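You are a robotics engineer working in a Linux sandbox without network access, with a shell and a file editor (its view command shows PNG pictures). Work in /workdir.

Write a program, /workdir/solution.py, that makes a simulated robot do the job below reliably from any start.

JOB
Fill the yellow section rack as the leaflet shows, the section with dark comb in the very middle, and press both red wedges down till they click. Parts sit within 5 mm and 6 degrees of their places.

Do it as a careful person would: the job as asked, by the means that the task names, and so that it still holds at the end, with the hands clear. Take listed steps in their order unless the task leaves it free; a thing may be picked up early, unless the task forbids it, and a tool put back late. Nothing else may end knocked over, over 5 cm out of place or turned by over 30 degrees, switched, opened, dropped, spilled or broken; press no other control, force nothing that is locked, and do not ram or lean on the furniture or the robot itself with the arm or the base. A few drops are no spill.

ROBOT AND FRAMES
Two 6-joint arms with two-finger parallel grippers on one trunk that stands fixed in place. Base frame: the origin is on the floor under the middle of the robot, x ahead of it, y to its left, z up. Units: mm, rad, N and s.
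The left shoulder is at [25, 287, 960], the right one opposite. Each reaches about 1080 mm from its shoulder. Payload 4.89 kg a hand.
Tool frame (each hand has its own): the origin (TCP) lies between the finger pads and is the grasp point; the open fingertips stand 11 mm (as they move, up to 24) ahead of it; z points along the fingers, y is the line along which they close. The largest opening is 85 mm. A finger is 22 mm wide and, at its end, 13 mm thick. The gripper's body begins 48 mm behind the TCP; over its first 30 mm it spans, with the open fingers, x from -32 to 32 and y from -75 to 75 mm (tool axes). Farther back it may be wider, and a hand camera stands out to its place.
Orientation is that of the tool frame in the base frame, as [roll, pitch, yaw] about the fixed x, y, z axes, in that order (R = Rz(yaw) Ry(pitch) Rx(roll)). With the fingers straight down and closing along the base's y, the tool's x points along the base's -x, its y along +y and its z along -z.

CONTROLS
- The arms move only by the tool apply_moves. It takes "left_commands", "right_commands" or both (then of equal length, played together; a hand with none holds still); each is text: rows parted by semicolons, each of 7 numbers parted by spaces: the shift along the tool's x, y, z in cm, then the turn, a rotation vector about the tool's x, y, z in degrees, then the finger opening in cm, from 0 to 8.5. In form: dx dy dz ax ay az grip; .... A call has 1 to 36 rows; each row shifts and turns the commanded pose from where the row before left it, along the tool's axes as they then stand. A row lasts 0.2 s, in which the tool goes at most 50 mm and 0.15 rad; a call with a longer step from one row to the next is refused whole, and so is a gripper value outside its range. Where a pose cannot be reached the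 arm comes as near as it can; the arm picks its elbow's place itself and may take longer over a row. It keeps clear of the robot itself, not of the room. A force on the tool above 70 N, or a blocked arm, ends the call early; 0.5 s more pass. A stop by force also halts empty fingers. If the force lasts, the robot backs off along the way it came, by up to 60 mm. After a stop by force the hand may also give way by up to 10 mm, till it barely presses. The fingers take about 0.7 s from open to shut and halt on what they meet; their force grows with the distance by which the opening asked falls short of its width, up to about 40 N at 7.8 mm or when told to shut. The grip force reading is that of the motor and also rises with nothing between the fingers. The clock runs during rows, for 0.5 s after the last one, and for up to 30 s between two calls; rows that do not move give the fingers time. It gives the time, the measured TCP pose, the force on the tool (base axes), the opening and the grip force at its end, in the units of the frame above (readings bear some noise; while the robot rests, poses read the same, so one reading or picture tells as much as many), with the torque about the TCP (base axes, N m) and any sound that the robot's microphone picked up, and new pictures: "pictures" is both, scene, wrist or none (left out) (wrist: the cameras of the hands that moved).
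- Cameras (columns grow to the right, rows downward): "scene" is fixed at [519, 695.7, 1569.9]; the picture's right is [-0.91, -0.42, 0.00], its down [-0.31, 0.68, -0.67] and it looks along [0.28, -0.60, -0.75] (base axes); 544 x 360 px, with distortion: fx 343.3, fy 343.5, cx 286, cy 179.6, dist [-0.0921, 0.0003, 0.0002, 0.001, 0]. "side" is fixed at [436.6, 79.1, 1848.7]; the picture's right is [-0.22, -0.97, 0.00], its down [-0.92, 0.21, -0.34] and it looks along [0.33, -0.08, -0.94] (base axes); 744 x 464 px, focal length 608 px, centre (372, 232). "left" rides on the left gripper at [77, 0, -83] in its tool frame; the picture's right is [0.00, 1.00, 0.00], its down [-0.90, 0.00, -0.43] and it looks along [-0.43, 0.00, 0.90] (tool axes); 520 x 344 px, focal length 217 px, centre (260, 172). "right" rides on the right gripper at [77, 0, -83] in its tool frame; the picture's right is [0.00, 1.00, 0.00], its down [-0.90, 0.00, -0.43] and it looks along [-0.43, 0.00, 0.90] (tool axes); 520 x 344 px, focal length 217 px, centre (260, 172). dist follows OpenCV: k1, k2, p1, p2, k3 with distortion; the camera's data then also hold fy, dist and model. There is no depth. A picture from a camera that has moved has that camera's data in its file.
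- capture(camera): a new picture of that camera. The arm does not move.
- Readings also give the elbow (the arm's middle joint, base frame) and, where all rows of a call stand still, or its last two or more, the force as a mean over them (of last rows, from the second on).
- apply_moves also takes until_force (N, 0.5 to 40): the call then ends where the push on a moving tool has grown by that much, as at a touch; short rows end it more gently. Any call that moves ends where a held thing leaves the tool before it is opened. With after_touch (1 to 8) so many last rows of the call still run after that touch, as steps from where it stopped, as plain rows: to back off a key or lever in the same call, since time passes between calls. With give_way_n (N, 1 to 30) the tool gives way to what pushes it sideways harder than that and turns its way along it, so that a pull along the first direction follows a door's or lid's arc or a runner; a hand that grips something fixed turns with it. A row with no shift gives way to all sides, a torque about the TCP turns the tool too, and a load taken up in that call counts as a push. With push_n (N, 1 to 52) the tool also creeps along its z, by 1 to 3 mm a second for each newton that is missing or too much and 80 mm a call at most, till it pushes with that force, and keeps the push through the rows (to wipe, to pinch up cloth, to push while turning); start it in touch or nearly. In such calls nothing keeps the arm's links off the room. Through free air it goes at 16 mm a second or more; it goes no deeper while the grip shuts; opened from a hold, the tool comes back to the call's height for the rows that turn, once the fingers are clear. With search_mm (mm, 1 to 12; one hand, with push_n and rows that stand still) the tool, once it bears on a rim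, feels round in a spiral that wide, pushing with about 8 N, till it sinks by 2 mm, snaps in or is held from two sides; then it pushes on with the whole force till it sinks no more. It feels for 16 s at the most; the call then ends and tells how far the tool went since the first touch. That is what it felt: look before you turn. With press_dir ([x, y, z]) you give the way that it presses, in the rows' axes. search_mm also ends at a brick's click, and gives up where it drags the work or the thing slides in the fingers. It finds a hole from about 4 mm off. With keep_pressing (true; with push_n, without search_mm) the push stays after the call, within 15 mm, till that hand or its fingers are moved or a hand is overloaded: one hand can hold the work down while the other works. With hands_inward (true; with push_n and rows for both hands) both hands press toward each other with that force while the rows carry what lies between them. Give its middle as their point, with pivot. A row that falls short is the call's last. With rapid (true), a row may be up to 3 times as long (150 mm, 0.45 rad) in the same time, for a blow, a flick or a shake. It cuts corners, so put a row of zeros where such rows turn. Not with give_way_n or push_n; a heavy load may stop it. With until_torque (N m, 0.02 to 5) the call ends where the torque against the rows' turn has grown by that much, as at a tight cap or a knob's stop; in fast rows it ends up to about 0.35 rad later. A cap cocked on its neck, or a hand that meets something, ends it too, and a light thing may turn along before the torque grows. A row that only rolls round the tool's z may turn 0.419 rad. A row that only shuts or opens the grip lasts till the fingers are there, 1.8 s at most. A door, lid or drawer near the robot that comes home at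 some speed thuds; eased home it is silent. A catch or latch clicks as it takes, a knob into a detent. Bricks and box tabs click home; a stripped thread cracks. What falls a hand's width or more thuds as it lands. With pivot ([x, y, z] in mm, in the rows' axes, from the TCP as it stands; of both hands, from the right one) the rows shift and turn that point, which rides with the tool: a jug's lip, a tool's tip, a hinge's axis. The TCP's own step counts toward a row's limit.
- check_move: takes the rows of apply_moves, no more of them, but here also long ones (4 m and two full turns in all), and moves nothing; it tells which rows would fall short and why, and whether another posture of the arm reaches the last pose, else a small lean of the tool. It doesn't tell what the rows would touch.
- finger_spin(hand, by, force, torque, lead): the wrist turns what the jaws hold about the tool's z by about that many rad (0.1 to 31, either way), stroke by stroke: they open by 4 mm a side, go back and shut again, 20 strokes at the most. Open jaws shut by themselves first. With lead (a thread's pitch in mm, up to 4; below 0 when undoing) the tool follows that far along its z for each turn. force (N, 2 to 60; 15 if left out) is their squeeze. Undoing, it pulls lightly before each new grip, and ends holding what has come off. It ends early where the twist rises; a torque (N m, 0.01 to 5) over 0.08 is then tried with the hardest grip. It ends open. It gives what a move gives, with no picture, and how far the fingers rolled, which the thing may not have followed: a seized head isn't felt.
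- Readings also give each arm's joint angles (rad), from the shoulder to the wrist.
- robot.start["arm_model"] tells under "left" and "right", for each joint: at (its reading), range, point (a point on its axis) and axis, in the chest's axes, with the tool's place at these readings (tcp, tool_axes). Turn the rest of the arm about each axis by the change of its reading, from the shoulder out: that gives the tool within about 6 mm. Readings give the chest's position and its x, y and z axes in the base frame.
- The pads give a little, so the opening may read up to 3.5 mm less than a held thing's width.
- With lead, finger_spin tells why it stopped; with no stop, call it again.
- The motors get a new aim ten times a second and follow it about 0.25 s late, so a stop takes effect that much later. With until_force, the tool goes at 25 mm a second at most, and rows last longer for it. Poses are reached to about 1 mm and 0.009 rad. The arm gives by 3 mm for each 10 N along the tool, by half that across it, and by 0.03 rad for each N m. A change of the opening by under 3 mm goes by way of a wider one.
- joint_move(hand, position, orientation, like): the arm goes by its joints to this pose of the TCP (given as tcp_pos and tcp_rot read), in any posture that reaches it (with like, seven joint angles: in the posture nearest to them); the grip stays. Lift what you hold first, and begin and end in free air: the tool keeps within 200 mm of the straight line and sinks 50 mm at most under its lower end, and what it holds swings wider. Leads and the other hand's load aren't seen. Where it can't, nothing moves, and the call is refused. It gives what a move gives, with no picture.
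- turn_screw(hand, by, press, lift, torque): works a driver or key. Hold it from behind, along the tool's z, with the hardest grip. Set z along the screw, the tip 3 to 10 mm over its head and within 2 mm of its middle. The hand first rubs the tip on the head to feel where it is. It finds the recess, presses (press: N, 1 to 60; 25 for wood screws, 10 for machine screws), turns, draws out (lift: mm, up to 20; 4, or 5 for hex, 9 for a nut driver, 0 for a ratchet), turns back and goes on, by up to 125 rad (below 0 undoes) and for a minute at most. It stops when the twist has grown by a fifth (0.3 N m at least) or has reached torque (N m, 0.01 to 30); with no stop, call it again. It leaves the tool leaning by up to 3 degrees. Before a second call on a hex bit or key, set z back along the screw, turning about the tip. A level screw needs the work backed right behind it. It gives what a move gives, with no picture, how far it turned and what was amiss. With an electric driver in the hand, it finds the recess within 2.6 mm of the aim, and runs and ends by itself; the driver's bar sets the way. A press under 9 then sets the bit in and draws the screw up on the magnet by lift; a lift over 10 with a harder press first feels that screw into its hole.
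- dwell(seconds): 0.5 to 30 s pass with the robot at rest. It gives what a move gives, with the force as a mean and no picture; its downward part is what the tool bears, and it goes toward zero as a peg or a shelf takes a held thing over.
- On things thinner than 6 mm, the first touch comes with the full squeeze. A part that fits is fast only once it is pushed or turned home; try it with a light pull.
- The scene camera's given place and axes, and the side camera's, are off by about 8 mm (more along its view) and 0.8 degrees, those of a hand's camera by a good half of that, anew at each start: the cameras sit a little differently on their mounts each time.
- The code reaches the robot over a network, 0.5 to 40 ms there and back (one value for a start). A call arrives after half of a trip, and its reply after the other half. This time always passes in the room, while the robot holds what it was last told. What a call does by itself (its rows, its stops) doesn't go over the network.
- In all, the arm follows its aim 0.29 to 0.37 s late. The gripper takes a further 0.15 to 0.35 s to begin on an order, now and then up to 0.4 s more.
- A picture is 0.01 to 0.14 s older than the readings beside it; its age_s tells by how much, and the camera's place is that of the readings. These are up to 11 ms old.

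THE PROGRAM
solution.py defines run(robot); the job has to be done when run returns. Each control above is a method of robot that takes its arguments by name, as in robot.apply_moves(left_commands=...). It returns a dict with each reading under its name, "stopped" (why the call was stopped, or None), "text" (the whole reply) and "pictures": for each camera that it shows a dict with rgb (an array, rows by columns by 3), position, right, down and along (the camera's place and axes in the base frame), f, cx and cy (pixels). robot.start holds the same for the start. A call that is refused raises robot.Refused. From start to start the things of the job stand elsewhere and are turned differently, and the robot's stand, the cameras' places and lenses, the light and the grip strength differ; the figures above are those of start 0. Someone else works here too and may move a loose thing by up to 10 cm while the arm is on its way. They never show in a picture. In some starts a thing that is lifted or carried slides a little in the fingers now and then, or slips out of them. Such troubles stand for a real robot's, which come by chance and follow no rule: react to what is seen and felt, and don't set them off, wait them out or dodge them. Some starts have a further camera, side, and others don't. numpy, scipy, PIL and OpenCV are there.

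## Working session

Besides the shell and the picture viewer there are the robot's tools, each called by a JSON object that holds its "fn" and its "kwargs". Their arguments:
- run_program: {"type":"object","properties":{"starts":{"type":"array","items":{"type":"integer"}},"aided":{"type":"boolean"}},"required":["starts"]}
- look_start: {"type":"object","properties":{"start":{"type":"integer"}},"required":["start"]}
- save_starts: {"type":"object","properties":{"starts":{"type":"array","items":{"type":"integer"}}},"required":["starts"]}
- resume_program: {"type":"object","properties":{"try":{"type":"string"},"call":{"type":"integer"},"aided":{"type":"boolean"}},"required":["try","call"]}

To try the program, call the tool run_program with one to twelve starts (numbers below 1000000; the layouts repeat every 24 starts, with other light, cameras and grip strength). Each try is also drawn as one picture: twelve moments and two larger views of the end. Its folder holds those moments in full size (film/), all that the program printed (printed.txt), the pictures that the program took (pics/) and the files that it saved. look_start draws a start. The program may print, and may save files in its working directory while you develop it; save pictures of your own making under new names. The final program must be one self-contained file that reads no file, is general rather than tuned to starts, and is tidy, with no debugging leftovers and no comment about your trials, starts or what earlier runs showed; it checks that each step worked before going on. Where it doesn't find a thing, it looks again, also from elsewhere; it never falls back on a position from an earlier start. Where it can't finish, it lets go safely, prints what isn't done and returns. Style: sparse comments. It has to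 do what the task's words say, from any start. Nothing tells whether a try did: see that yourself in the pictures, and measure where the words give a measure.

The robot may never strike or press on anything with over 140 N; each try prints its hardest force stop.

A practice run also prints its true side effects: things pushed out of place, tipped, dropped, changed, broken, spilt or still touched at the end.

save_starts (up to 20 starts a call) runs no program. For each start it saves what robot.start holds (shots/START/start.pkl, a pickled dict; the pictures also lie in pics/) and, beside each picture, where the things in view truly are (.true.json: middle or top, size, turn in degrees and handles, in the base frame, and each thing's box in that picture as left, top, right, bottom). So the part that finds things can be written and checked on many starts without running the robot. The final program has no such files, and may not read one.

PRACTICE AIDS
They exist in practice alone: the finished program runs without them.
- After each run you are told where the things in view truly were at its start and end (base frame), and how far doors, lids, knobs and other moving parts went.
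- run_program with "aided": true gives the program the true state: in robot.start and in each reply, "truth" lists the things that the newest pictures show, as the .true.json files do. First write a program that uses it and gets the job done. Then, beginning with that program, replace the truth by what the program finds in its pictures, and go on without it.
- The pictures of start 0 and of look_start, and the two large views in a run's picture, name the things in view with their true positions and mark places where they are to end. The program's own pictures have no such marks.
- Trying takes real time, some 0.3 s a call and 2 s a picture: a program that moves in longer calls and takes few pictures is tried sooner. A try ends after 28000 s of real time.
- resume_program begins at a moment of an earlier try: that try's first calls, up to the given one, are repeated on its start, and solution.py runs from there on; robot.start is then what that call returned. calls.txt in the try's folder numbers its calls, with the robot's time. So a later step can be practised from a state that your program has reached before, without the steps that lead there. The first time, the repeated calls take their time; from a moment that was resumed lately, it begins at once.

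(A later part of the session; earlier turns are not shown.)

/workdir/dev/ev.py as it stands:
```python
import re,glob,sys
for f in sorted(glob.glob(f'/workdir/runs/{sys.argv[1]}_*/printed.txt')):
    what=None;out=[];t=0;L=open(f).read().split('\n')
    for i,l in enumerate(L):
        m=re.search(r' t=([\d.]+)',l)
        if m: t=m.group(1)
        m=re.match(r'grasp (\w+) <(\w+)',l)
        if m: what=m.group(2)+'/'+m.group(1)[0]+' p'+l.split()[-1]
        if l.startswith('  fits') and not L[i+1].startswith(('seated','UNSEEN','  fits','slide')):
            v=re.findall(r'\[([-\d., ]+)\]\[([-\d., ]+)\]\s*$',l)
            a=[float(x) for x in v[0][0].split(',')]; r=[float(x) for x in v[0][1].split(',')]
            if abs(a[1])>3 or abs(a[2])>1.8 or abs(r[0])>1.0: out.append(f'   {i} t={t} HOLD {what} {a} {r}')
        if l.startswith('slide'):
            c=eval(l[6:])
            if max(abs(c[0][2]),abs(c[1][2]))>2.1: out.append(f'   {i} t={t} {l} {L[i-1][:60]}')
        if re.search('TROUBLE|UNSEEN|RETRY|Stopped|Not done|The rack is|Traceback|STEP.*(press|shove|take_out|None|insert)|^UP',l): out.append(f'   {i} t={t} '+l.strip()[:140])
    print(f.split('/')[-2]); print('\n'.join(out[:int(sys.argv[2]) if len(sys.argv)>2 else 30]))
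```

{"fn": "run_program", "kwargs": {"starts": [112,113,114,115,116,117,118,119,120,121,122,123]}}

```text
start 112: the program ran to its end; ended at 717 s after 457 calls; force stops 0; side effects: none; picture: runs/027_start112/film.png
truly, at the start (base frame, mm): section rack middle [711.0, 32.0, 789.0], turned -89.0 degrees; new section middle [676.0, 335.0, 794.0], turned -88.0 degrees; new section middle [747.0, 285.0, 794.0], turned -88.0 degrees; new section middle [830.0, 288.0, 794.0], turned -97.0 degrees; new section middle [909.0, 257.0, 794.0], turned -100.0 degrees; bait section middle [809.0, -425.0, 794.0], turned -119.0 degrees; new section middle [664.0, -275.0, 794.0], turned -96.0 degrees; new section middle [748.0, -235.0, 794.0], turned -92.0 degrees; new section middle [827.0, -226.0, 794.0], turned -85.0 degrees; new section middle [943.0, -232.0, 794.0], turned -97.0 degrees; slotted separator middle [913.0, 12.0, 790.0], turned -84.0 degrees; slotted separator middle [947.0, 15.0, 790.0], turned -84.0 degrees; follower board middle [875.0, 8.0, 791.0], turned -84.0 degrees; wedge middle [811.0, 450.0, 794.0], turned -126.0 degrees; wedge middle [856.0, 416.0, 794.0], turned -126.0 degrees
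truly, at the end (base frame, mm): section rack middle [714.0, 33.0, 789.0], turned -89.0 degrees; new section middle [775.0, 144.0, 802.0], turned -89.0 degrees; new section middle [778.0, 35.0, 802.0], turned -89.0 degrees; new section middle [724.0, 142.0, 802.0], turned -89.0 degrees; new section middle [673.0, 141.0, 802.0], turned -89.0 degrees; bait section middle [727.0, 32.0, 802.0], turned -89.0 degrees; new section middle [781.0, -75.0, 802.0], turned -89.0 degrees; new section middle [729.0, -76.0, 802.0], turned -89.0 degrees; new section middle [673.0, 33.0, 802.0], turned -89.0 degrees; new section middle [677.0, -76.0, 802.0], turned -89.0 degrees; slotted separator middle [753.0, 35.0, 793.0], turned -89.0 degrees; slotted separator middle [701.0, 33.0, 793.0], turned -89.0 degrees; follower board middle [643.0, 30.0, 793.0], turned -89.0 degrees; wedge middle [629.0, 116.0, 816.0], turned -89.0 degrees; wedge middle [633.0, -54.0, 816.0], turned -89.0 degrees; wedge block middle [834.0, 433.0, 765.0], turned -126.0 degrees

start 113: the program ran to its end; ended at 860 s after 514 calls; force stops 0; side effects: none; picture: runs/027_start113/film.png
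truly, at the start (base frame, mm): section rack middle [728.0, 17.0, 789.0], turned -94.0 degrees; new section middle [632.0, 304.0, 794.0], turned -86.0 degrees; new section middle [731.0, 284.0, 794.0], turned -67.0 degrees; new section middle [826.0, 315.0, 794.0], turned -80.0 degrees; new section middle [928.0, 294.0, 794.0], turned -88.0 degrees; bait section middle [744.0, -422.0, 794.0], turned -116.0 degrees; new section middle [644.0, -242.0, 794.0], turned -77.0 degrees; new section middle [742.0, -289.0, 794.0], turned -78.0 degrees; new section middle [845.0, -235.0, 794.0], turned -87.0 degrees; new section middle [939.0, -276.0, 794.0], turned -109.0 degrees; slotted separator middle [941.0, 27.0, 790.0], turned -96.0 degrees; slotted separator middle [976.0, 23.0, 790.0], turned -96.0 degrees; follower board middle [904.0, 31.0, 791.0], turned -96.0 degrees; wedge middle [658.0, 434.0, 794.0], turned -109.0 degrees; wedge middle [711.0, 416.0, 794.0], turned -109.0 degrees; wedge block middle [685.0, 425.0, 765.0], turned -109.0 degrees
truly, at the end (base frame, mm): section rack middle [729.0, 18.0, 789.0], turned -95.0 degrees; new section middle [801.0, 122.0, 802.0], turned -95.0 degrees; new section middle [792.0, 14.0, 802.0], turned -95.0 degrees; new section middle [750.0, 126.0, 802.0], turned -95.0 degrees; new section middle [697.0, 130.0, 802.0], turned -95.0 degrees; bait section middle [740.0, 17.0, 802.0], turned -95.0 degrees; new section middle [783.0, -96.0, 802.0], turned -95.0 degrees; new section middle [731.0, -91.0, 802.0], turned -95.0 degrees; new section middle [689.0, 22.0, 802.0], turned -95.0 degrees; new section middle [680.0, -86.0, 802.0], turned -95.0 degrees; slotted separator middle [767.0, 16.0, 793.0], turned -95.0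 degrees; slotted separator middle [715.0, 18.0, 793.0], turned -95.0 degrees; follower board middle [659.0, 22.0, 793.0], turned -94.0 degrees; wedge middle [653.0, 110.0, 816.0], turned -96.0 degrees; wedge middle [639.0, -60.0, 816.0], turned -95.0 degrees; wedge block middle [685.0, 425.0, 765.0], turned -109.0 degrees

start 114: the program ran to its end; ended at 757 s after 457 calls; force stops 0; side effects: none; picture: runs/027_start114/film.png
truly, at the start (base frame, mm): section rack middle [725.0, 34.0, 789.0], turned -94.0 degrees; new section middle [639.0, 293.0, 794.0], turned -88.0 degrees; new section middle [721.0, 292.0, 794.0], turned -85.0 degrees; new section middle [816.0, 332.0, 794.0], turned -101.0 degrees; new section middle [927.0, 327.0, 794.0], turned -89.0 degrees; bait section middle [662.0, -420.0, 794.0], turned -58.0 degrees; new section middle [668.0, -278.0, 794.0], turned -77.0 degrees; new section middle [759.0, -253.0, 794.0], turned -94.0 degrees; new section middle [831.0, -295.0, 794.0], turned -91.0 degrees; new section middle [914.0, -291.0, 794.0], turned -85.0 degrees; slotted separator middle [944.0, 44.0, 790.0], turned -87.0 degrees; slotted separator middle [979.0, 45.0, 790.0], turned -87.0 degrees; follower board middle [907.0, 42.0, 791.0], turned -87.0 degrees; wedge middle [660.0, 411.0, 794.0], turned -69.0 degrees; wedge middle [712.0, 431.0, 794.0], turned -69.0 degrees; wedge block middle [686.0, 421.0, 765.0], turned -69.0 degrees
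truly, at the end (base frame, mm): section rack middle [724.0, 33.0, 789.0], turned -94.0 degrees; new section middle [797.0, 138.0, 802.0], turned -94.0 degrees; new section middle [789.0, 30.0, 802.0], turned -94.0 degrees; new section middle [744.0, 141.0, 802.0], turned -94.0 degrees; new section middle [691.0, 145.0, 802.0], turned -94.0 degrees; bait section middle [736.0, 31.0, 802.0], turned -94.0 degrees; new section middle [781.0, -80.0, 802.0], turned -94.0 degrees; new section middle [729.0, -77.0, 802.0], turned -94.0 degrees; new section middle [684.0, 37.0, 802.0], turned -94.0 degrees; new section middle [677.0, -72.0, 802.0], turned -94.0 degrees; slotted separator middle [762.0, 30.0, 793.0], turned -94.0 degrees; slotted separator middle [710.0, 35.0, 793.0], turned -94.0 degrees; follower board middle [654.0, 37.0, 793.0], turned -94.0 degrees; wedge middle [646.0, 124.0, 816.0], turned -93.0 degrees; wedge middle [635.0, -46.0, 816.0], turned -94.0 degrees; wedge block middle [686.0, 421.0, 765.0], turned -70.0 degrees

start 115: the program ran to its end; ended at 845 s after 473 calls; force stops 0; side effects: none; picture: runs/027_start115/film.png
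truly, at the start (base frame, mm): section rack middle [725.0, 12.0, 789.0], turned -86.0 degrees; new section middle [666.0, 267.0, 794.0], turned -85.0 degrees; new section middle [744.0, 332.0, 794.0], turned -96.0 degrees; new section middle [820.0, 263.0, 794.0], turned -90.0 degrees; new section middle [898.0, 289.0, 794.0], turned -89.0 degrees; bait section middle [745.0, -391.0, 794.0], turned -113.0 degrees; new section middle [641.0, -262.0, 794.0], turned -80.0 degrees; new section middle [746.0, -242.0, 794.0], turned -88.0 degrees; new section middle [814.0, -240.0, 794.0], turned -87.0 degrees; new section middle [956.0, -233.0, 794.0], turned -90.0 degrees; slotted separator middle [933.0, 29.0, 790.0], turned -96.0 degrees; slotted separator middle [968.0, 25.0, 790.0], turned -96.0 degrees; follower board middle [896.0, 33.0, 791.0], turned -96.0 degrees; wedge middle [825.0, 419.0, 794.0], turned -89.0 degrees; wedge middle [881.0, 421.0, 794.0], turned -89.0 degrees
truly, at the end (base frame, mm): section rack middle [724.0, 12.0, 789.0], turned -86.0 degrees; new section middle [782.0, 125.0, 802.0], turned -86.0 degrees; new section middle [790.0, 17.0, 802.0], turned -86.0 degrees; new section middle [729.0, 121.0, 802.0], turned -87.0 degrees; new section middle [676.0, 117.0, 802.0], turned -86.0 degrees; bait section middle [735.0, 12.0, 802.0], turned -86.0 degrees; new section middle [797.0, -92.0, 802.0], turned -86.0 degrees; new section middle [743.0, -96.0, 802.0], turned -86.0 degrees; new section middle [684.0, 9.0, 802.0], turned -86.0 degrees; new section middle [692.0, -99.0, 802.0], turned -86.0 degrees; slotted separator middle [763.0, 13.0, 793.0], turned -86.0 degrees; slotted separator middle [710.0, 11.0, 793.0], turned -86.0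 degrees; follower board middle [653.0, 9.0, 793.0], turned -86.0 degrees; wedge middle [635.0, 91.0, 816.0], turned -87.0 degrees; wedge middle [647.0, -79.0, 816.0], turned -86.0 degrees; wedge block middle [853.0, 420.0, 765.0], turned -89.0 degrees

start 116: the program ran to its end; ended at 738 s after 432 calls; force stops 0; side effects: none; picture: runs/027_start116/film.png
truly, at the start (base frame, mm): section rack middle [716.0, 29.0, 789.0], turned -92.0 degrees; new section middle [644.0, 296.0, 794.0], turned -88.0 degrees; new section middle [744.0, 298.0, 794.0], turned -83.0 degrees; new section middle [833.0, 284.0, 794.0], turned -83.0 degrees; new section middle [936.0, 313.0, 794.0], turned -85.0 degrees; bait section middle [768.0, -395.0, 794.0], turned -118.0 degrees; new section middle [655.0, -288.0, 794.0], turned -72.0 degrees; new section middle [750.0, -247.0, 794.0], turned -85.0 degrees; new section middle [826.0, -229.0, 794.0], turned -92.0 degrees; new section middle [913.0, -210.0, 794.0], turned -61.0 degrees; slotted separator middle [902.0, 35.0, 790.0], turned -94.0 degrees; slotted separator middle [937.0, 33.0, 790.0], turned -94.0 degrees; follower board middle [865.0, 38.0, 791.0], turned -94.0 degrees; wedge middle [662.0, 437.0, 794.0], turned -112.0 degrees; wedge middle [714.0, 416.0, 794.0], turned -112.0 degrees
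truly, at the end (base frame, mm): section rack middle [716.0, 29.0, 789.0], turned -92.0 degrees; new section middle [785.0, 136.0, 802.0], turned -92.0 degrees; new section middle [780.0, 27.0, 802.0], turned -92.0 degrees; new section middle [733.0, 136.0, 802.0], turned -92.0 degrees; new section middle [680.0, 140.0, 802.0], turned -92.0 degrees; bait section middle [729.0, 27.0, 802.0], turned -92.0 degrees; new section middle [777.0, -82.0, 802.0], turned -92.0 degrees; new section middle [725.0, -81.0, 802.0], turned -92.0 degrees; new section middle [676.0, 31.0, 802.0], turned -92.0 degrees; new section middle [671.0, -78.0, 802.0], turned -92.0 degrees; slotted separator middle [755.0, 29.0, 793.0], turned -92.0 degrees; slotted separator middle [702.0, 29.0, 793.0], turned -92.0 degrees; follower board middle [646.0, 32.0, 793.0], turned -92.0 degrees; wedge middle [636.0, 117.0, 816.0], turned -92.0 degrees; wedge middle [629.0, -53.0, 816.0], turned -93.0 degrees; wedge block middle [688.0, 427.0, 765.0], turned -112.0 degrees

start 117: the program ran to its end; ended at 715 s after 439 calls; force stops 0; side effects: none; picture: runs/027_start117/film.png
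truly, at the start (base frame, mm): section rack middle [728.0, 27.0, 789.0], turned -86.0 degrees; new section middle [666.0, 299.0, 794.0], turned -83.0 degrees; new section middle [742.0, 299.0, 794.0], turned -86.0 degrees; new section middle [823.0, 284.0, 794.0], turned -92.0 degrees; new section middle [933.0, 280.0, 794.0], turned -92.0 degrees; bait section middle [748.0, -391.0, 794.0], turned -72.0 degrees; new section middle [662.0, -247.0, 794.0], turned -101.0 degrees; new section middle [755.0, -242.0, 794.0], turned -82.0 degrees; new section middle [842.0, -244.0, 794.0], turned -91.0 degrees; new section middle [950.0, -272.0, 794.0], turned -81.0 degrees; slotted separator middle [940.0, 24.0, 790.0], turned -78.0 degrees; slotted separator middle [974.0, 31.0, 790.0], turned -78.0 degrees; follower board middle [903.0, 16.0, 791.0], turned -78.0 degrees; wedge middle [841.0, 430.0, 794.0], turned -116.0 degrees; wedge middle [891.0, 405.0, 794.0], turned -116.0 degrees; wedge block middle [866.0, 418.0, 765.0], turned -116.0 degrees
truly, at the end (base frame, mm): section rack middle [727.0, 27.0, 789.0], turned -86.0 degrees; new section middle [784.0, 141.0, 802.0], turned -86.0 degrees; new section middle [791.0, 33.0, 802.0], turned -86.0 degrees; new section middle [734.0, 136.0, 802.0], turned -86.0 degrees; new section middle [681.0, 133.0, 802.0], turned -86.0 degrees; bait section middle [739.0, 27.0, 802.0], turned -86.0 degrees; new section middle [799.0, -76.0, 802.0], turned -86.0 degrees; new section middle [746.0, -81.0, 802.0], turned -86.0 degrees; new section middle [687.0, 25.0, 802.0], turned -87.0 degrees; new section middle [695.0, -83.0, 802.0], turned -86.0 degrees; slotted separator middle [766.0, 29.0, 793.0], turned -86.0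 degrees; slotted separator middle [714.0, 29.0, 793.0], turned -86.0 degrees; follower board middle [657.0, 21.0, 793.0], turned -86.0 degrees; wedge middle [638.0, 106.0, 816.0], turned -86.0 degrees; wedge middle [650.0, -63.0, 816.0], turned -86.0 degrees; wedge block middle [866.0, 418.0, 765.0], turned -116.0 degrees

start 118: the program ran to its end; ended at 700 s after 441 calls; force stops 0; side effects: none; picture: runs/027_start118/film.png
truly, at the start (base frame, mm): section rack middle [734.0, 15.0, 789.0], turned -89.0 degrees; new section middle [660.0, 291.0, 794.0], turned -88.0 degrees; new section middle [745.0, 292.0, 794.0], turned -84.0 degrees; new section middle [823.0, 331.0, 794.0], turned -96.0 degrees; new section middle [910.0, 281.0, 794.0], turned -101.0 degrees; bait section middle [869.0, -413.0, 794.0], turned -69.0 degrees; new section middle [660.0, -267.0, 794.0], turned -73.0 degrees; new section middle [750.0, -256.0, 794.0], turned -88.0 degrees; new section middle [844.0, -237.0, 794.0], turned -90.0 degrees; new section middle [924.0, -245.0, 794.0], turned -87.0 degrees; slotted separator middle [949.0, 4.0, 790.0], turned -97.0 degrees; slotted separator middle [983.0, 0.0, 790.0], turned -97.0 degrees; follower board middle [911.0, 9.0, 791.0], turned -97.0 degrees; wedge middle [664.0, 457.0, 794.0], turned -118.0 degrees; wedge middle [714.0, 430.0, 794.0], turned -118.0 degrees; wedge block middle [689.0, 443.0, 765.0], turned -118.0 degrees
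truly, at the end (base frame, mm): section rack middle [735.0, 15.0, 789.0], turned -89.0 degrees; new section middle [797.0, 125.0, 802.0], turned -89.0 degrees; new section middle [799.0, 17.0, 802.0], turned -89.0 degrees; new section middle [746.0, 124.0, 802.0], turned -89.0 degrees; new section middle [693.0, 123.0, 802.0], turned -89.0 degrees; bait section middle [748.0, 14.0, 802.0], turned -89.0 degrees; new section middle [802.0, -92.0, 802.0], turned -89.0 degrees; new section middle [751.0, -95.0, 802.0], turned -89.0 degrees; new section middle [695.0, 14.0, 802.0], turned -88.0 degrees; new section middle [698.0, -94.0, 802.0], turned -88.0 degrees; slotted separator middle [774.0, 16.0, 793.0], turned -89.0 degrees; slotted separator middle [721.0, 15.0, 793.0], turned -89.0 degrees; follower board middle [664.0, 12.0, 793.0], turned -89.0 degrees; wedge middle [650.0, 98.0, 816.0], turned -89.0 degrees; wedge middle [653.0, -72.0, 816.0], turned -88.0 degrees; wedge block middle [689.0, 443.0, 765.0], turned -118.0 degrees

start 119: the program ran to its end; ended at 734 s after 459 calls; force stops 0; side effects: none; picture: runs/027_start119/film.png
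truly, at the start (base frame, mm): section rack middle [726.0, 13.0, 789.0], turned -89.0 degrees; new section middle [664.0, 281.0, 794.0], turned -85.0 degrees; new section middle [749.0, 275.0, 794.0], turned -104.0 degrees; new section middle [838.0, 283.0, 794.0], turned -82.0 degrees; new section middle [950.0, 304.0, 794.0], turned -91.0 degrees; bait section middle [758.0, -388.0, 794.0], turned -102.0 degrees; new section middle [655.0, -257.0, 794.0], turned -95.0 degrees; new section middle [745.0, -246.0, 794.0], turned -80.0 degrees; new section middle [826.0, -243.0, 794.0], turned -83.0 degrees; new section middle [918.0, -230.0, 794.0], turned -107.0 degrees; slotted separator middle [919.0, 16.0, 790.0], turned -98.0 degrees; slotted separator middle [954.0, 12.0, 790.0], turned -98.0 degrees; follower board middle [882.0, 22.0, 791.0], turned -98.0 degrees; wedge middle [826.0, 448.0, 794.0], turned -82.0 degrees; wedge middle [882.0, 455.0, 794.0], turned -82.0 degrees
truly, at the end (base frame, mm): section rack middle [726.0, 13.0, 789.0], turned -89.0 degrees; new section middle [789.0, 124.0, 802.0], turned -88.0 degrees; new section middle [791.0, 15.0, 802.0], turned -88.0 degrees; new section middle [737.0, 121.0, 802.0], turned -89.0 degrees; new section middle [685.0, 122.0, 802.0], turned -89.0 degrees; bait section middle [739.0, 13.0, 802.0], turned -89.0 degrees; new section middle [794.0, -93.0, 802.0], turned -88.0 degrees; new section middle [742.0, -96.0, 802.0], turned -89.0 degrees; new section middle [687.0, 14.0, 802.0], turned -89.0 degrees; new section middle [690.0, -96.0, 802.0], turned -88.0 degrees; slotted separator middle [765.0, 13.0, 793.0], turned -89.0 degrees; slotted separator middle [713.0, 11.0, 793.0], turned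 -89.0 degrees; follower board middle [656.0, 14.0, 793.0], turned -89.0 degrees; wedge middle [641.0, 96.0, 816.0], turned -89.0 degrees; wedge middle [645.0, -74.0, 816.0], turned -89.0 degrees; wedge block middle [854.0, 451.0, 765.0], turned -82.0 degrees

start 120: the program ran to its end; ended at 676 s after 421 calls; force stops 0; side effects: none; picture: runs/027_start120/film.png
truly, at the start (base frame, mm): section rack middle [709.0, 12.0, 789.0], turned -91.0 degrees; new section middle [660.0, 281.0, 794.0], turned -77.0 degrees; new section middle [765.0, 263.0, 794.0], turned -89.0 degrees; new section middle [834.0, 327.0, 794.0], turned -88.0 degrees; new section middle [913.0, 256.0, 794.0], turned -105.0 degrees; bait section middle [678.0, -407.0, 794.0], turned -76.0 degrees; new section middle [671.0, -244.0, 794.0], turned -90.0 degrees; new section middle [747.0, -267.0, 794.0], turned -86.0 degrees; new section middle [843.0, -252.0, 794.0], turned -98.0 degrees; new section middle [959.0, -257.0, 794.0], turned -85.0 degrees; slotted separator middle [911.0, -11.0, 790.0], turned -87.0 degrees; slotted separator middle [946.0, -9.0, 790.0], turned -87.0 degrees; follower board middle [873.0, -13.0, 791.0], turned -87.0 degrees; wedge middle [673.0, 471.0, 794.0], turned -98.0 degrees; wedge middle [729.0, 463.0, 794.0], turned -98.0 degrees; wedge block middle [701.0, 467.0, 765.0], turned -98.0 degrees
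truly, at the end (base frame, mm): section rack middle [709.0, 12.0, 789.0], turned -91.0 degrees; new section middle [776.0, 121.0, 802.0], turned -91.0 degrees; new section middle [773.0, 11.0, 802.0], turned -91.0 degrees; new section middle [724.0, 121.0, 802.0], turned -91.0 degrees; new section middle [672.0, 122.0, 802.0], turned -91.0 degrees; bait section middle [722.0, 12.0, 802.0], turned -91.0 degrees; new section middle [772.0, -97.0, 802.0], turned -91.0 degrees; new section middle [720.0, -96.0, 802.0], turned -91.0 degrees; new section middle [669.0, 14.0, 802.0], turned -91.0 degrees; new section middle [668.0, -94.0, 802.0], turned -91.0 degrees; slotted separator middle [748.0, 13.0, 793.0], turned -91.0 degrees; slotted separator middle [696.0, 14.0, 793.0], turned -91.0 degrees; follower board middle [639.0, 14.0, 793.0], turned -91.0 degrees; wedge middle [627.0, 99.0, 816.0], turned -91.0 degrees; wedge middle [625.0, -71.0, 816.0], turned -91.0 degrees; wedge block middle [701.0, 467.0, 765.0], turned -98.0 degrees

start 121: the program ran to its end; ended at 751 s after 457 calls; force stops 0; side effects: none; picture: runs/027_start121/film.png
truly, at the start (base frame, mm): section rack middle [721.0, 40.0, 789.0], turned -88.0 degrees; new section middle [647.0, 331.0, 794.0], turned -72.0 degrees; new section middle [748.0, 318.0, 794.0], turned -88.0 degrees; new section middle [829.0, 304.0, 794.0], turned -89.0 degrees; new section middle [916.0, 324.0, 794.0], turned -65.0 degrees; bait section middle [799.0, -425.0, 794.0], turned -67.0 degrees; new section middle [659.0, -296.0, 794.0], turned -107.0 degrees; new section middle [747.0, -248.0, 794.0], turned -97.0 degrees; new section middle [834.0, -226.0, 794.0], turned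 -99.0 degrees; new section middle [908.0, -290.0, 794.0], turned -94.0 degrees; slotted separator middle [937.0, 43.0, 790.0], turned -85.0 degrees; slotted separator middle [972.0, 46.0, 790.0], turned -85.0 degrees; follower board middle [900.0, 40.0, 791.0], turned -85.0 degrees; wedge middle [797.0, 471.0, 794.0], turned -115.0 degrees; wedge middle [848.0, 448.0, 794.0], turned -115.0 degrees; wedge block middle [822.0, 460.0, 765.0], turned -115.0 degrees
truly, at the end (base frame, mm): section rack middle [721.0, 40.0, 789.0], turned -88.0 degrees; new section middle [783.0, 151.0, 802.0], turned -88.0 degrees; new section middle [786.0, 42.0, 802.0], turned -88.0 degrees; new section middle [731.0, 150.0, 802.0], turned -88.0 degrees; new section middle [678.0, 148.0, 802.0], turned -88.0 degrees; bait section middle [735.0, 40.0, 802.0], turned -89.0 degrees; new section middle [789.0, -66.0, 802.0], turned -88.0 degrees; new section middle [737.0, -69.0, 802.0], turned -88.0 degrees; new section middle [682.0, 40.0, 802.0], turned -88.0 degrees; new section middle [684.0, -70.0, 802.0], turned -88.0 degrees; slotted separator middle [761.0, 40.0, 793.0], turned -88.0 degrees; slotted separator middle [708.0, 38.0, 793.0], turned -88.0 degrees; follower board middle [651.0, 37.0, 793.0], turned -88.0 degrees; wedge middle [636.0, 123.0, 816.0], turned -88.0 degrees; wedge middle [640.0, -47.0, 816.0], turned -89.0 degrees; wedge block middle [822.0, 460.0, 765.0], turned -115.0 degrees

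start 122: the program ran to its end; ended at 765 s after 447 calls; force stops 0; side effects: none; picture: runs/027_start122/film.png
truly, at the start (base frame, mm): section rack middle [708.0, 18.0, 789.0], turned -91.0 degrees; new section middle [665.0, 290.0, 794.0], turned -90.0 degrees; new section middle [747.0, 285.0, 794.0], turned -93.0 degrees; new section middle [842.0, 329.0, 794.0], turned -89.0 degrees; new section middle [954.0, 273.0, 794.0], turned -90.0 degrees; bait section middle [782.0, -415.0, 794.0], turned -77.0 degrees; new section middle [657.0, -241.0, 794.0], turned -94.0 degrees; new section middle [735.0, -230.0, 794.0], turned -85.0 degrees; new section middle [832.0, -255.0, 794.0], turned -78.0 degrees; new section middle [963.0, -273.0, 794.0], turned -88.0 degrees; slotted separator middle [913.0, 30.0, 790.0], turned -94.0 degrees; slotted separator middle [948.0, 28.0, 790.0], turned -94.0 degrees; follower board middle [875.0, 32.0, 791.0], turned -94.0 degrees; wedge middle [638.0, 434.0, 794.0], turned -95.0 degrees; wedge middle [694.0, 429.0, 794.0], turned -95.0 degrees; wedge block middle [666.0, 431.0, 765.0], turned -95.0 degrees
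truly, at the end (base frame, mm): section rack middle [710.0, 18.0, 789.0], turned -90.0 degrees; new section middle [776.0, 127.0, 802.0], turned -91.0 degrees; new section middle [774.0, 19.0, 802.0], turned -90.0 degrees; new section middle [723.0, 127.0, 802.0], turned -90.0 degrees; new section middle [669.0, 128.0, 802.0], turned -90.0 degrees; bait section middle [723.0, 17.0, 802.0], turned -90.0 degrees; new section middle [774.0, -91.0, 802.0], turned -90.0 degrees; new section middle [723.0, -91.0, 802.0], turned -90.0 degrees; new section middle [670.0, 19.0, 802.0], turned -90.0 degrees; new section middle [670.0, -89.0, 802.0], turned -90.0 degrees; slotted separator middle [749.0, 19.0, 793.0], turned -90.0 degrees; slotted separator middle [696.0, 18.0, 793.0], turned -90.0 degrees; follower board middle [639.0, 20.0, 793.0], turned -90.0 degrees; wedge middle [627.0, 103.0, 816.0], turned -90.0 degrees; wedge middle [626.0, -67.0, 816.0], turned -90.0 degrees; wedge block middle [666.0, 431.0, 765.0], turned -95.0 degrees

start 123: the program ran to its end; ended at 744 s after 442 calls; force stops 0; side effects: none; picture: runs/027_start123/film.png
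truly, at the start (base frame, mm): section rack middle [721.0, 8.0, 789.0], turned -89.0 degrees; new section middle [659.0, 282.0, 794.0], turned -96.0 degrees; new section middle [750.0, 278.0, 794.0], turned -88.0 degrees; new section middle [845.0, 329.0, 794.0], turned -94.0 degrees; new section middle [964.0, 288.0, 794.0], turned -125.0 degrees; bait section middle [665.0, -388.0, 794.0], turned -70.0 degrees; new section middle [661.0, -241.0, 794.0], turned -81.0 degrees; new section middle [764.0, -279.0, 794.0], turned -91.0 degrees; new section middle [840.0, -273.0, 794.0], turned -95.0 degrees; new section middle [926.0, -259.0, 794.0], turned -71.0 degrees; slotted separator middle [924.0, 39.0, 790.0], turned -101.0 degrees; slotted separator middle [958.0, 33.0, 790.0], turned -101.0 degrees; follower board middle [887.0, 46.0, 791.0], turned -101.0 degrees; wedge middle [688.0, 466.0, 794.0], turned -118.0 degrees; wedge middle [737.0, 440.0, 794.0], turned -118.0 degrees; wedge block middle [712.0, 453.0, 765.0], turned -118.0 degrees
truly, at the end (base frame, mm): section rack middle [721.0, 10.0, 789.0], turned -89.0 degrees; new section middle [783.0, 120.0, 802.0], turned -89.0 degrees; new section middle [785.0, 11.0, 802.0], turned -89.0 degrees; new section middle [732.0, 118.0, 802.0], turned -90.0 degrees; new section middle [680.0, 118.0, 802.0], turned -89.0 degrees; bait section middle [733.0, 9.0, 802.0], turned -89.0 degrees; new section middle [787.0, -97.0, 802.0], turned -89.0 degrees; new section middle [737.0, -99.0, 802.0], turned -89.0 degrees; new section middle [682.0, 10.0, 802.0], turned -89.0 degrees; new section middle [684.0, -100.0, 802.0], turned -89.0 degrees; slotted separator middle [760.0, 10.0, 793.0], turned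 -89.0 degrees; slotted separator middle [708.0, 11.0, 793.0], turned -89.0 degrees; follower board middle [650.0, 10.0, 793.0], turned -89.0 degrees; wedge middle [636.0, 93.0, 816.0], turned -89.0 degrees; wedge middle [640.0, -77.0, 816.0], turned -89.0 degrees; wedge block middle [712.0, 453.0, 765.0], turned -118.0 degrees
```

```bash
cd /workdir; cp -r src src_F; python3 dev/ev.py 027 8 | cut -c1-150
```

```text
027_start112
   683 t=716.8 The rack is filled and both wedges have clicked.
027_start113
   338 t=372.3 STEP section 2 of row 2 off to the side shove 2
   473 t=516.1 slide [[-0.1, -1.5, 2.0], [-0.2, -1.8, -4.9]]   fits [(0.83)] 243 [-0.0, 0.2, -1.5][-1.17, 0.0, -0.0]
   509 t=546.4 slide [[-0.1, -1.5, 2.9], [-0.1, -1.9, -4.6]]   fits [(0.82)] 242 [-0.0, 0.3, -0.9][-1.28, 0.0, -0.0]
   547 t=588.4 HOLD section/l p0.0 [0.5, -0.3, -1.9] [0.09, 0.16, 0.17]
   582 t=612.5 STEP section 1 of row 3 None None 2
   815 t=860.5 The rack is filled and both wedges have clicked.
027_start114
   645 t=728.0 UNSEEN wedge 0.6 101 [-83.6, -85.0, 24.5][0.0, 0.0, 0.0]
   715 t=757.1 The rack is filled and both wedges have clicked.
027_start115
   588 t=663.7 TROUBLE no wedge was found
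   644 t=714.7 HOLD wedge/l p0.0 [0.3, -2.1, 4.7] [-0.88, -2.47, 0.43]
   646 t=714.7 HOLD wedge/l p0.0 [4.2, -4.3, 19.9] [-24.07, 13.91, 11.03]
   648 t=714.7 HOLD wedge/l p0.0 [-1.3, -1.8, -7.7] [-11.28, 7.92, -2.93]
   650 t=714.7 HOLD wedge/l p0.0 [3.5, 4.2, 6.0] [4.32, 1.03, -6.88]
   652 t=714.7 HOLD wedge/l p0.0 [-0.6, 2.5, 0.2] [-14.81, -8.31, -2.82]
   654 t=714.7 HOLD wedge/l p0.0 [2.8, -4.0, -0.6] [-1.79, 8.69, -6.19]
   656 t=714.7 HOLD wedge/l p0.0 [2.2, -1.4, 0.9] [9.48, -4.34, 1.0]
027_start116
   660 t=738.1 The rack is filled and both wedges have clicked.
027_start117
   174 t=207.4 HOLD separator/l p15.0 [0.1, -1.0, -3.9] [3.01, -0.06, -0.02]
   282 t=308.3 HOLD section/r p0.0 [-0.8, 0.1, -2.6] [-0.02, 0.04, 0.59]
   665 t=715.0 The rack is filled and both wedges have clicked.
027_start118
   666 t=700.1 The rack is filled and both wedges have clicked.
027_start119
   349 t=375.7 HOLD separator/r p30.0 [-0.0, 0.4, -2.3] [-1.68, -0.01, -0.02]
   472 t=478.5 STEP section 1 of row 3 out of place take_out 2
   649 t=664.9 HOLD wedge/l p0.0 [-0.9, -0.3, -8.9] [0.0, -0.32, 0.34]
   728 t=733.8 The rack is filled and both wedges have clicked.
027_start120
   245 t=262.3 HOLD section/r p0.0 [0.7, -0.0, -5.3] [-0.15, -0.04, 0.13]
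   413 t=440.8 HOLD section/l p0.0 [0.1, -0.3, -8.0] [0.45, -1.16, 0.33]
   603 t=647.0 HOLD wedge/l p0.0 [0.6, 0.8, -4.2] [-1.04, 0.47, -0.14]
   649 t=675.5 The rack is filled and both wedges have clicked.
027_start121
   95 t=111.0 STEP section 1 of row 1 off to the side shove 2
   191 t=234.6 HOLD separator/l p20.0 [0.1, -1.6, -3.6] [2.52, -0.04, -0.02]
   361 t=417.8 HOLD separator/l p40.0 [0.2, -0.4, -3.0] [2.17, -0.06, -0.02]
   527 t=600.8 HOLD follower/l p15.0 [0.3, 1.7, -17.4] [0.02, -0.14, -0.03]
   695 t=751.3 The rack is filled and both wedges have clicked.
027_start122
   463 t=500.5 STEP section 1 of row 3 off to the side shove 2
   640 t=695.8 HOLD wedge/l p0.0 [2.1, 0.2, -2.0] [0.1, -0.06, 0.35]
   716 t=764.5 The rack is filled and both wedges have clicked.
027_start123
   664 t=743.8 The rack is filled and both wedges have clicked.
```

```bash
cd /workdir; sed -n '1,60p' runs/027_start115/printed.txt | grep -E "wedge" | cut -c1-160; echo ...; sed -n '586,720p' runs/027_start115/printed.txt | grep -v -E "^(seated|confirm [0-9]+ <(rack|sep|foll))" | cut -c1-190 | sed -E 's/ M=\[[^]]*\]//' | awk 'NR<3 || NR>30' | head -75
```

```text
candidates wedge [0.93, 0.68, 0.65, 0.65, 0.64, 0.63, 0.62]
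confirm 14 <wedge [825.2, 419.5, 842.0][0.0, 0.0, 1.33] sup=0.75/386>
confirm 14 <wedge [826.0, 421.4, 836.0][0.0, 0.0, 1.84] sup=0.69/366>
...
  fits [(0.82)] 104 [1.5, -0.1, -0.6][-0.29, 0.84, 0.65]
STEP right wedge missing fetch 1
   [411 picture 75 left]
   [412 l t=694.2 n=7  p=[791.8, 250.0, 999.0] r=[7.9, 7.76, -89.75] F=[-0.4, -0.4, 1.1] w=85.3 g=0.0  ]
   [413 picture 76 left]
   [414 l t=698.0 n=15  p=[560.5, 380.9, 1051.7] r=[-0.09, 0.0, -0.09] F=[0.2, 0.4, 0.4] w=85.3 g=0.1  ]
   [415 r t=700.1 n=7  p=[690.5, -280.7, 1039.7] r=[0.09, -0.11, 0.21] F=[-0.9, -0.2, -0.1] w=85.5 g=0.0  ]
   [416 picture 77 right]
   [417 r t=703.9 n=15  p=[788.5, -349.9, 989.7] r=[7.83, 8.11, -90.06] F=[-0.3, 0.1, -0.3] w=85.5 g=0.0  ]
   [418 picture 78 right]
   [419 r t=710.3 n=28  p=[725.0, -7.9, 939.1] r=[-7.85, 7.99, 89.73] F=[0.0, -0.7, -1.3] w=85.5 g=0.1  ]
   [420 picture 79 right]
   [421 r t=712.5 n=7  p=[860.0, -99.5, 948.7] r=[-0.29, 0.34, 89.93] F=[0.1, 0.1, 0.0] w=85.5 g=0.0  ]
   [422 picture 80 right]
   [423 r t=714.7 n=7  p=[790.2, -250.2, 1000.9] r=[-7.85, 7.35, 89.78] F=[1.0, 0.0, -0.1] w=85.5 g=0.1  ]
   [424 picture 81 right]
candidates wedge [0.72, 0.67, 0.64, 0.64, 0.61, 0.57, 0.57]
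  fits [(0.55), (0.34), (0.41), (0.46), (0.36)] 213 [0.3, -2.1, 4.7][-0.88, -2.47, 0.43]
fallen <fallen wedge [720.0, -133.2, 853.7][-0.64, -2.55, 11.17] sup=0.55/213>
  fits [(0.38), (0.36), (0.5), (0.46), (0.3)] 367 [4.2, -4.3, 19.9][-24.07, 13.91, 11.03]
fallen <fallen wedge [894.1, 435.6, 790.9][-6.23, 29.79, -83.29] sup=0.50/367>
  fits [(0.25), (0.25), (0.25), (0.35), (0.21)] 500 [-1.3, -1.8, -7.7][-11.28, 7.92, -2.93]
fallen <fallen wedge [720.1, -136.5, 859.3][-12.09, -17.68, 177.25] sup=0.35/500>
  fits [(0.31), (0.56), (0.44), (0.42), (0.52)] 149 [3.5, 4.2, 6.0][4.32, 1.03, -6.88]
fallen <fallen wedge [798.8, -97.1, 855.0][4.38, -2.19, -86.79] sup=0.56/149>
  fits [(0.38), (0.31), (0.38), (0.35), (0.4)] 366 [-0.6, 2.5, 0.2][-14.81, -8.31, -2.82]
fallen <fallen wedge [871.1, 465.0, 751.2][-15.0, -7.98, -5.37] sup=0.40/366>
  fits [(0.24), (0.22), (0.23), (0.24), (0.17)] 790 [2.8, -4.0, -0.6][-1.79, 8.69, -6.19]
fallen <fallen wedge [709.9, -13.6, 866.4][-2.5, 8.51, 3.3] sup=0.24/790>
  fits [(0.55), (0.36), (0.52), (0.48), (0.51)] 254 [2.2, -1.4, 0.9][9.48, -4.34, 1.0]
fallen <fallen wedge [747.2, -101.5, 849.9][4.07, -10.8, -88.25] sup=0.55/254>
  fits [(0.31), (0.39), (0.38), (0.32), (0.31)] 406 [4.7, -4.8, 13.4][19.66, -1.17, -1.52]
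fallen <fallen wedge [900.0, 440.9, 764.4][13.75, -17.59, -97.59] sup=0.39/406>
  fits [(0.27), (0.27), (0.26), (0.25), (0.33)] 923 [-0.0, -1.4, -1.7][-6.92, -13.53, -2.41]
fallen <fallen wedge [957.9, 119.9, 769.3][21.2, -10.53, 177.37] sup=0.33/923>
  fits [(0.3), (0.31), (0.29), (0.25), (0.28)] 397 [4.5, 8.0, -15.3][1.4, -6.13, -3.46]
fallen <fallen wedge [869.5, 459.1, 755.7][1.3, -6.15, -5.45] sup=0.31/397>
  fits [(0.21), (0.22), (0.2), (0.22), (0.26)] 738 [-1.6, 2.6, 0.7][15.01, -8.2, -1.62]
fallen <fallen wedge [705.9, 54.3, 867.7][-12.01, -23.63, -176.28] sup=0.26/738>
  fits [(0.38), (0.39), (0.37), (0.39), (0.39)] 617 [-0.6, -1.5, -3.8][6.25, -1.5, 2.03]
fallen <fallen wedge [848.6, 411.6, 747.2][-2.4, -9.72, -178.3] sup=0.39/617>
   [425 r t=748.4 n=15  p=[559.9, -379.8, 1050.2] r=[-0.02, -0.11, 0.09] F=[0.0, -0.6, -0.6] w=85.5 g=0.0  ]
   [426 l t=750.1 n=5  p=[658.8, 339.3, 1037.9] r=[-0.09, 0.11, -0.09] F=[-0.6, 0.4, -1.2] w=85.3 g=0.1  ]
   [427 picture 82 left]
   [428 l t=753.9 n=15  p=[730.8, 379.7, 991.3] r=[-7.81, 7.94, 89.84] F=[-0.8, -0.7, 0.0] w=85.3 g=0.2  ]
   [429 picture 83 left]
   [430 l t=760.3 n=28  p=[662.8, 62.5, 939.7] r=[8.13, 7.8, -89.86] F=[0.2, -0.9, 0.5] w=85.3 g=0.1  ]
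   [431 picture 84 left]
   [432 l t=762.3 n=6  p=[801.2, 130.7, 949.9] r=[-0.25, 0.07, -90.16] F=[0.4, -0.1, 0.0] w=85.3 g=0.0  ]
   [433 picture 85 left]
   [434 l t=764.5 n=7  p=[728.4, 280.1, 999.1] r=[8.02, 7.72, -89.58] F=[0.1, -0.6, -0.1] w=85.3 g=0.0  ]
   [435 picture 86 left]
   [436 l t=768.2 n=15  p=[560.3, 378.2, 1051.7] r=[-0.09, 0.23, -0.02] F=[-1.0, -0.2, -0.3] w=85.3 g=0.0  ]
   [437 r t=770.0 n=5  p=[660.4, -339.6, 1040.6] r=[-0.21, 0.17, -0.38] F=[-0.3, 0.0, 0.5] w=85.5 g=0.1  ]
   [438 picture 87 right]
   [439 r t=773.7 n=15  p=[729.8, -380.5, 989.3] r=[7.9, 8.1, -89.32] F=[-0.1, -0.8, -0.5] w=85.5 g=0.0  ]
   [440 picture 88 right]
   [441 r t=780.1 n=28  p=[665.7, -38.0, 939.9] r=[-7.85, 7.72, 89.69] F=[0.5, -0.2, -0.3] w=85.5 g=0.1  ]
   [442 picture 89 right]
   [443 r t=782.3 n=7  p=[800.4, -131.0, 950.7] r=[-0.03, -0.03, 89.99] F=[-0.7, -0.1, -0.3] w=85.5 g=0.0  ]
   [444 picture 90 right]
   [445 r t=784.5 n=7  p=[728.9, -279.6, 999.8] r=[-7.63, 7.94, 89.84] F=[-0.1, 0.1, 0.7] w=85.5 g=0.1  ]
   [446 picture 91 right]
candidates wedge [0.94, 0.66, 0.63, 0.61, 0.6, 0.57, 0.57]
confirm 10 <wedge [881.2, 420.8, 842.0][0.0, 0.0, 1.18] sup=0.86/462>
confirm 10 <wedge [884.7, 422.5, 836.0][0.0, 0.0, 1.55] sup=0.73/436>
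STEP right wedge missing fetch 2
grasp left <wedge [881.2, 420.8, 842.0][0.0, 0.0, 1.18] sup=0.86/462> 93.2 [-0. -0.  1.] 0.0
   [447 r t=791.3 n=15  p=[559.3, -378.9, 1049.7] r=[0.03, -0.17, -0.21] F=[0.0, 1.0, -0.3] w=85.5 g=0.0  ]
   [448 l t=794.2 n=11  p=[881.7, 421.8, 898.1] r=[0.03, -0.11, 1.01] F=[-0.4, 0.2, -0.4] w=62.6 g=0.2  ]
   [449 picture 92 left]
confirm 1 <wedge [881.0, 420.8, 842.0][0.0, 0.0, 0.94] sup=0.86/133>
   [450 l t=795.9 n=4  p=[880.2, 420.2, 872.1] r=[0.04, -0.23, 1.01] F=[0.0, -0.1, 0.2] w=62.6 g=0.1  ]
   [451 l t=796.7 n=1  p=[881.1, 420.7, 872.4] r=[0.04, -0.23, 1.01] F=[0.1, 0.1, -0.2] w=62.6 g=0.0  ]
   [452 l t=799.4 n=10 5 p=[881.0, 420.7, 842.7] r=[0.03, -0.11, 1.01] F=[0.7, 1.0, 0.4] w=62.6 g=0.0  ]
```

```bash
cd /workdir; sed -n '452,474p' runs/027_start119/printed.txt | cut -c1-170 | sed -E 's/ M=\[[^]]*\]//' | grep -v picture
```

```text
   [298 l t=473.7 n=14  p=[602.7, 165.7, 997.7] r=[-7.49, -44.54, -17.71] F=[0.4, 0.9, 0.2] w=85.3 g=0.0  ]
   [300 l t=476.6 n=11  p=[749.7, 84.2, 942.1] r=[0.24, 7.8, 1.1] F=[1.2, -0.2, -0.2] w=85.3 g=0.1  ]
   [302 l t=478.5 n=6  p=[755.0, -55.4, 943.2] r=[-0.32, 8.08, 1.59] F=[-0.6, -0.2, 0.2] w=85.3 g=0.0  ]
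confirm 3 <rack [726.6, 13.1, 838.0][0.0, 0.0, 1.21] sup=0.96/935>
  fits [(0.94)] 318 [0.4, 1.4, 0.8][0.18, -0.07, 0.45]
seated section 0.94 318 [64.7, 109.5, 18.1][-0.27, 0.12, 0.22]
  fits [(0.87)] 262 [0.8, 2.5, 0.8][0.74, 0.14, 0.18]
seated section 0.87 262 [65.1, -0.1, 18.0][0.34, -0.23, 0.4]
  fits [(0.85)] 305 [2.0, -0.9, 1.0][0.01, -1.14, 0.52]
seated section 0.85 305 [65.8, -108.4, 18.4][0.44, -1.21, 0.44]
  fits [(0.91)] 316 [0.0, -1.2, 0.8][0.03, 0.83, -0.1]
seated section 0.91 316 [13.7, -110.0, 17.8][0.44, -0.54, 0.18]
  fits [(0.86)] 347 [-0.0, -1.2, 0.5][0.19, 0.28, 0.29]
seated section 0.86 347 [13.2, -1.4, 17.6][0.72, -0.51, -0.2]
  fits [(0.94)] 324 [-0.1, 0.6, 1.4][0.08, 0.17, 0.08]
seated section 0.94 324 [12.4, 108.0, 18.2][-0.23, -0.24, -0.13]
  fits [(0.91)] 397 [-0.1, 0.1, 0.4][0.23, -0.25, 0.03]
seated section 0.91 397 [-44.7, 105.1, 18.2][-0.01, -0.13, 4.2]
STEP section 1 of row 3 out of place take_out 2
grasp left <section [679.8, 117.2, 856.2][-0.01, -0.13, 5.42] sup=0.91/397> 181.5 [-0.  0. -2.] 0.0
```

```bash
cd /workdir; ls; cat build.sh; wc -l src/*; cat dev/trace.py
```

```text
build.sh
dev
ov.py
pics
runs
shots
solution.py
src
src_B
src_C
src_D
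src_E
src_F
start0
v
#!/bin/bash
cd /workdir
{ cat src/a_core.py; for f in b_vision c_hand d_scene e_job; do echo; echo; cat src/$f.py; done; cat dev/trace.py; [ -n "$1" ] && cat $1; } > solution.py
python3 -c "import ast;ast.parse(open('solution.py').read())"
   90 src/a_core.py
  299 src/b_vision.py
  144 src/c_hand.py
  406 src/d_scene.py
  640 src/e_job.py
 1579 total
import pickle, os
def _f(a):
    if isinstance(a, Thing): return f"<{a.shape.name}{'*' if a.dark else ''} {_f(a.pose)} sup={a.support:.2f}/{a.seen}>"
    if isinstance(a, np.ndarray) and a.shape == (4, 4): return f"{np.round(a[:3,3],1).tolist()}{np.round(turn_of(a),2).tolist()}"
    return str(a).replace('np.float64', '')
def note(*a): print(' '.join(_f(x) for x in a), flush=True)
def trace(hand, rows, options, reply):
    p = hand.pose; n = hand.name; _S['calls'] += 1
    extra = {k: v for k, v in reply.items() if 'sound' in k or 'heard' in k}
    print(f"   [{_S['calls']} {n[0]} t={reply['clock']:.1f} n={len(rows)} {options.get('until_force') or ''} p={np.round(p[:3,3],1).tolist()} r={np.round(turn_of(p @ inv(HOME)),2).tolist()} F={reply[n+'_ft_force']} M={reply[n+'_moment']} w={hand.opening} g={reply[n+"_grasp_force"]} {(reply['stopped'] or '')[:100]} {extra or ''}]", flush=True)
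_S = dict(calls=0, n=0)
def record(scene, hand, picture):
    _S['calls'] += 1; _S['n'] += 1
    print(f"   [{_S['calls']} picture {_S['n']} {hand.name}]")
    T = scene.things() if scene.rack else []
    d = dict(pic={k: v for k, v in picture.items() if k != 'rgb'}, jpg=cv2.imencode('.png', picture['rgb'])[1], hand=hand.name, call=_S['calls'],
             hands={h.name: dict(pose=h.pose, opening=h.opening, mount=h.mount, bias=h.bias, grip=h.grip, base=h.base, hold=h.hold, held=T.index(h.held) if h.held else None) for h in scene.hands},
             things=[dict(name=t.shape.name, pose=t.pose, dark=t.dark, seat=t.seat, kind='placed' if t in scene.placed else 'loose' if t in scene.loose else '') for t in T])
    with open('log.pkl', 'ab') as f: pickle.dump(d, f)
```

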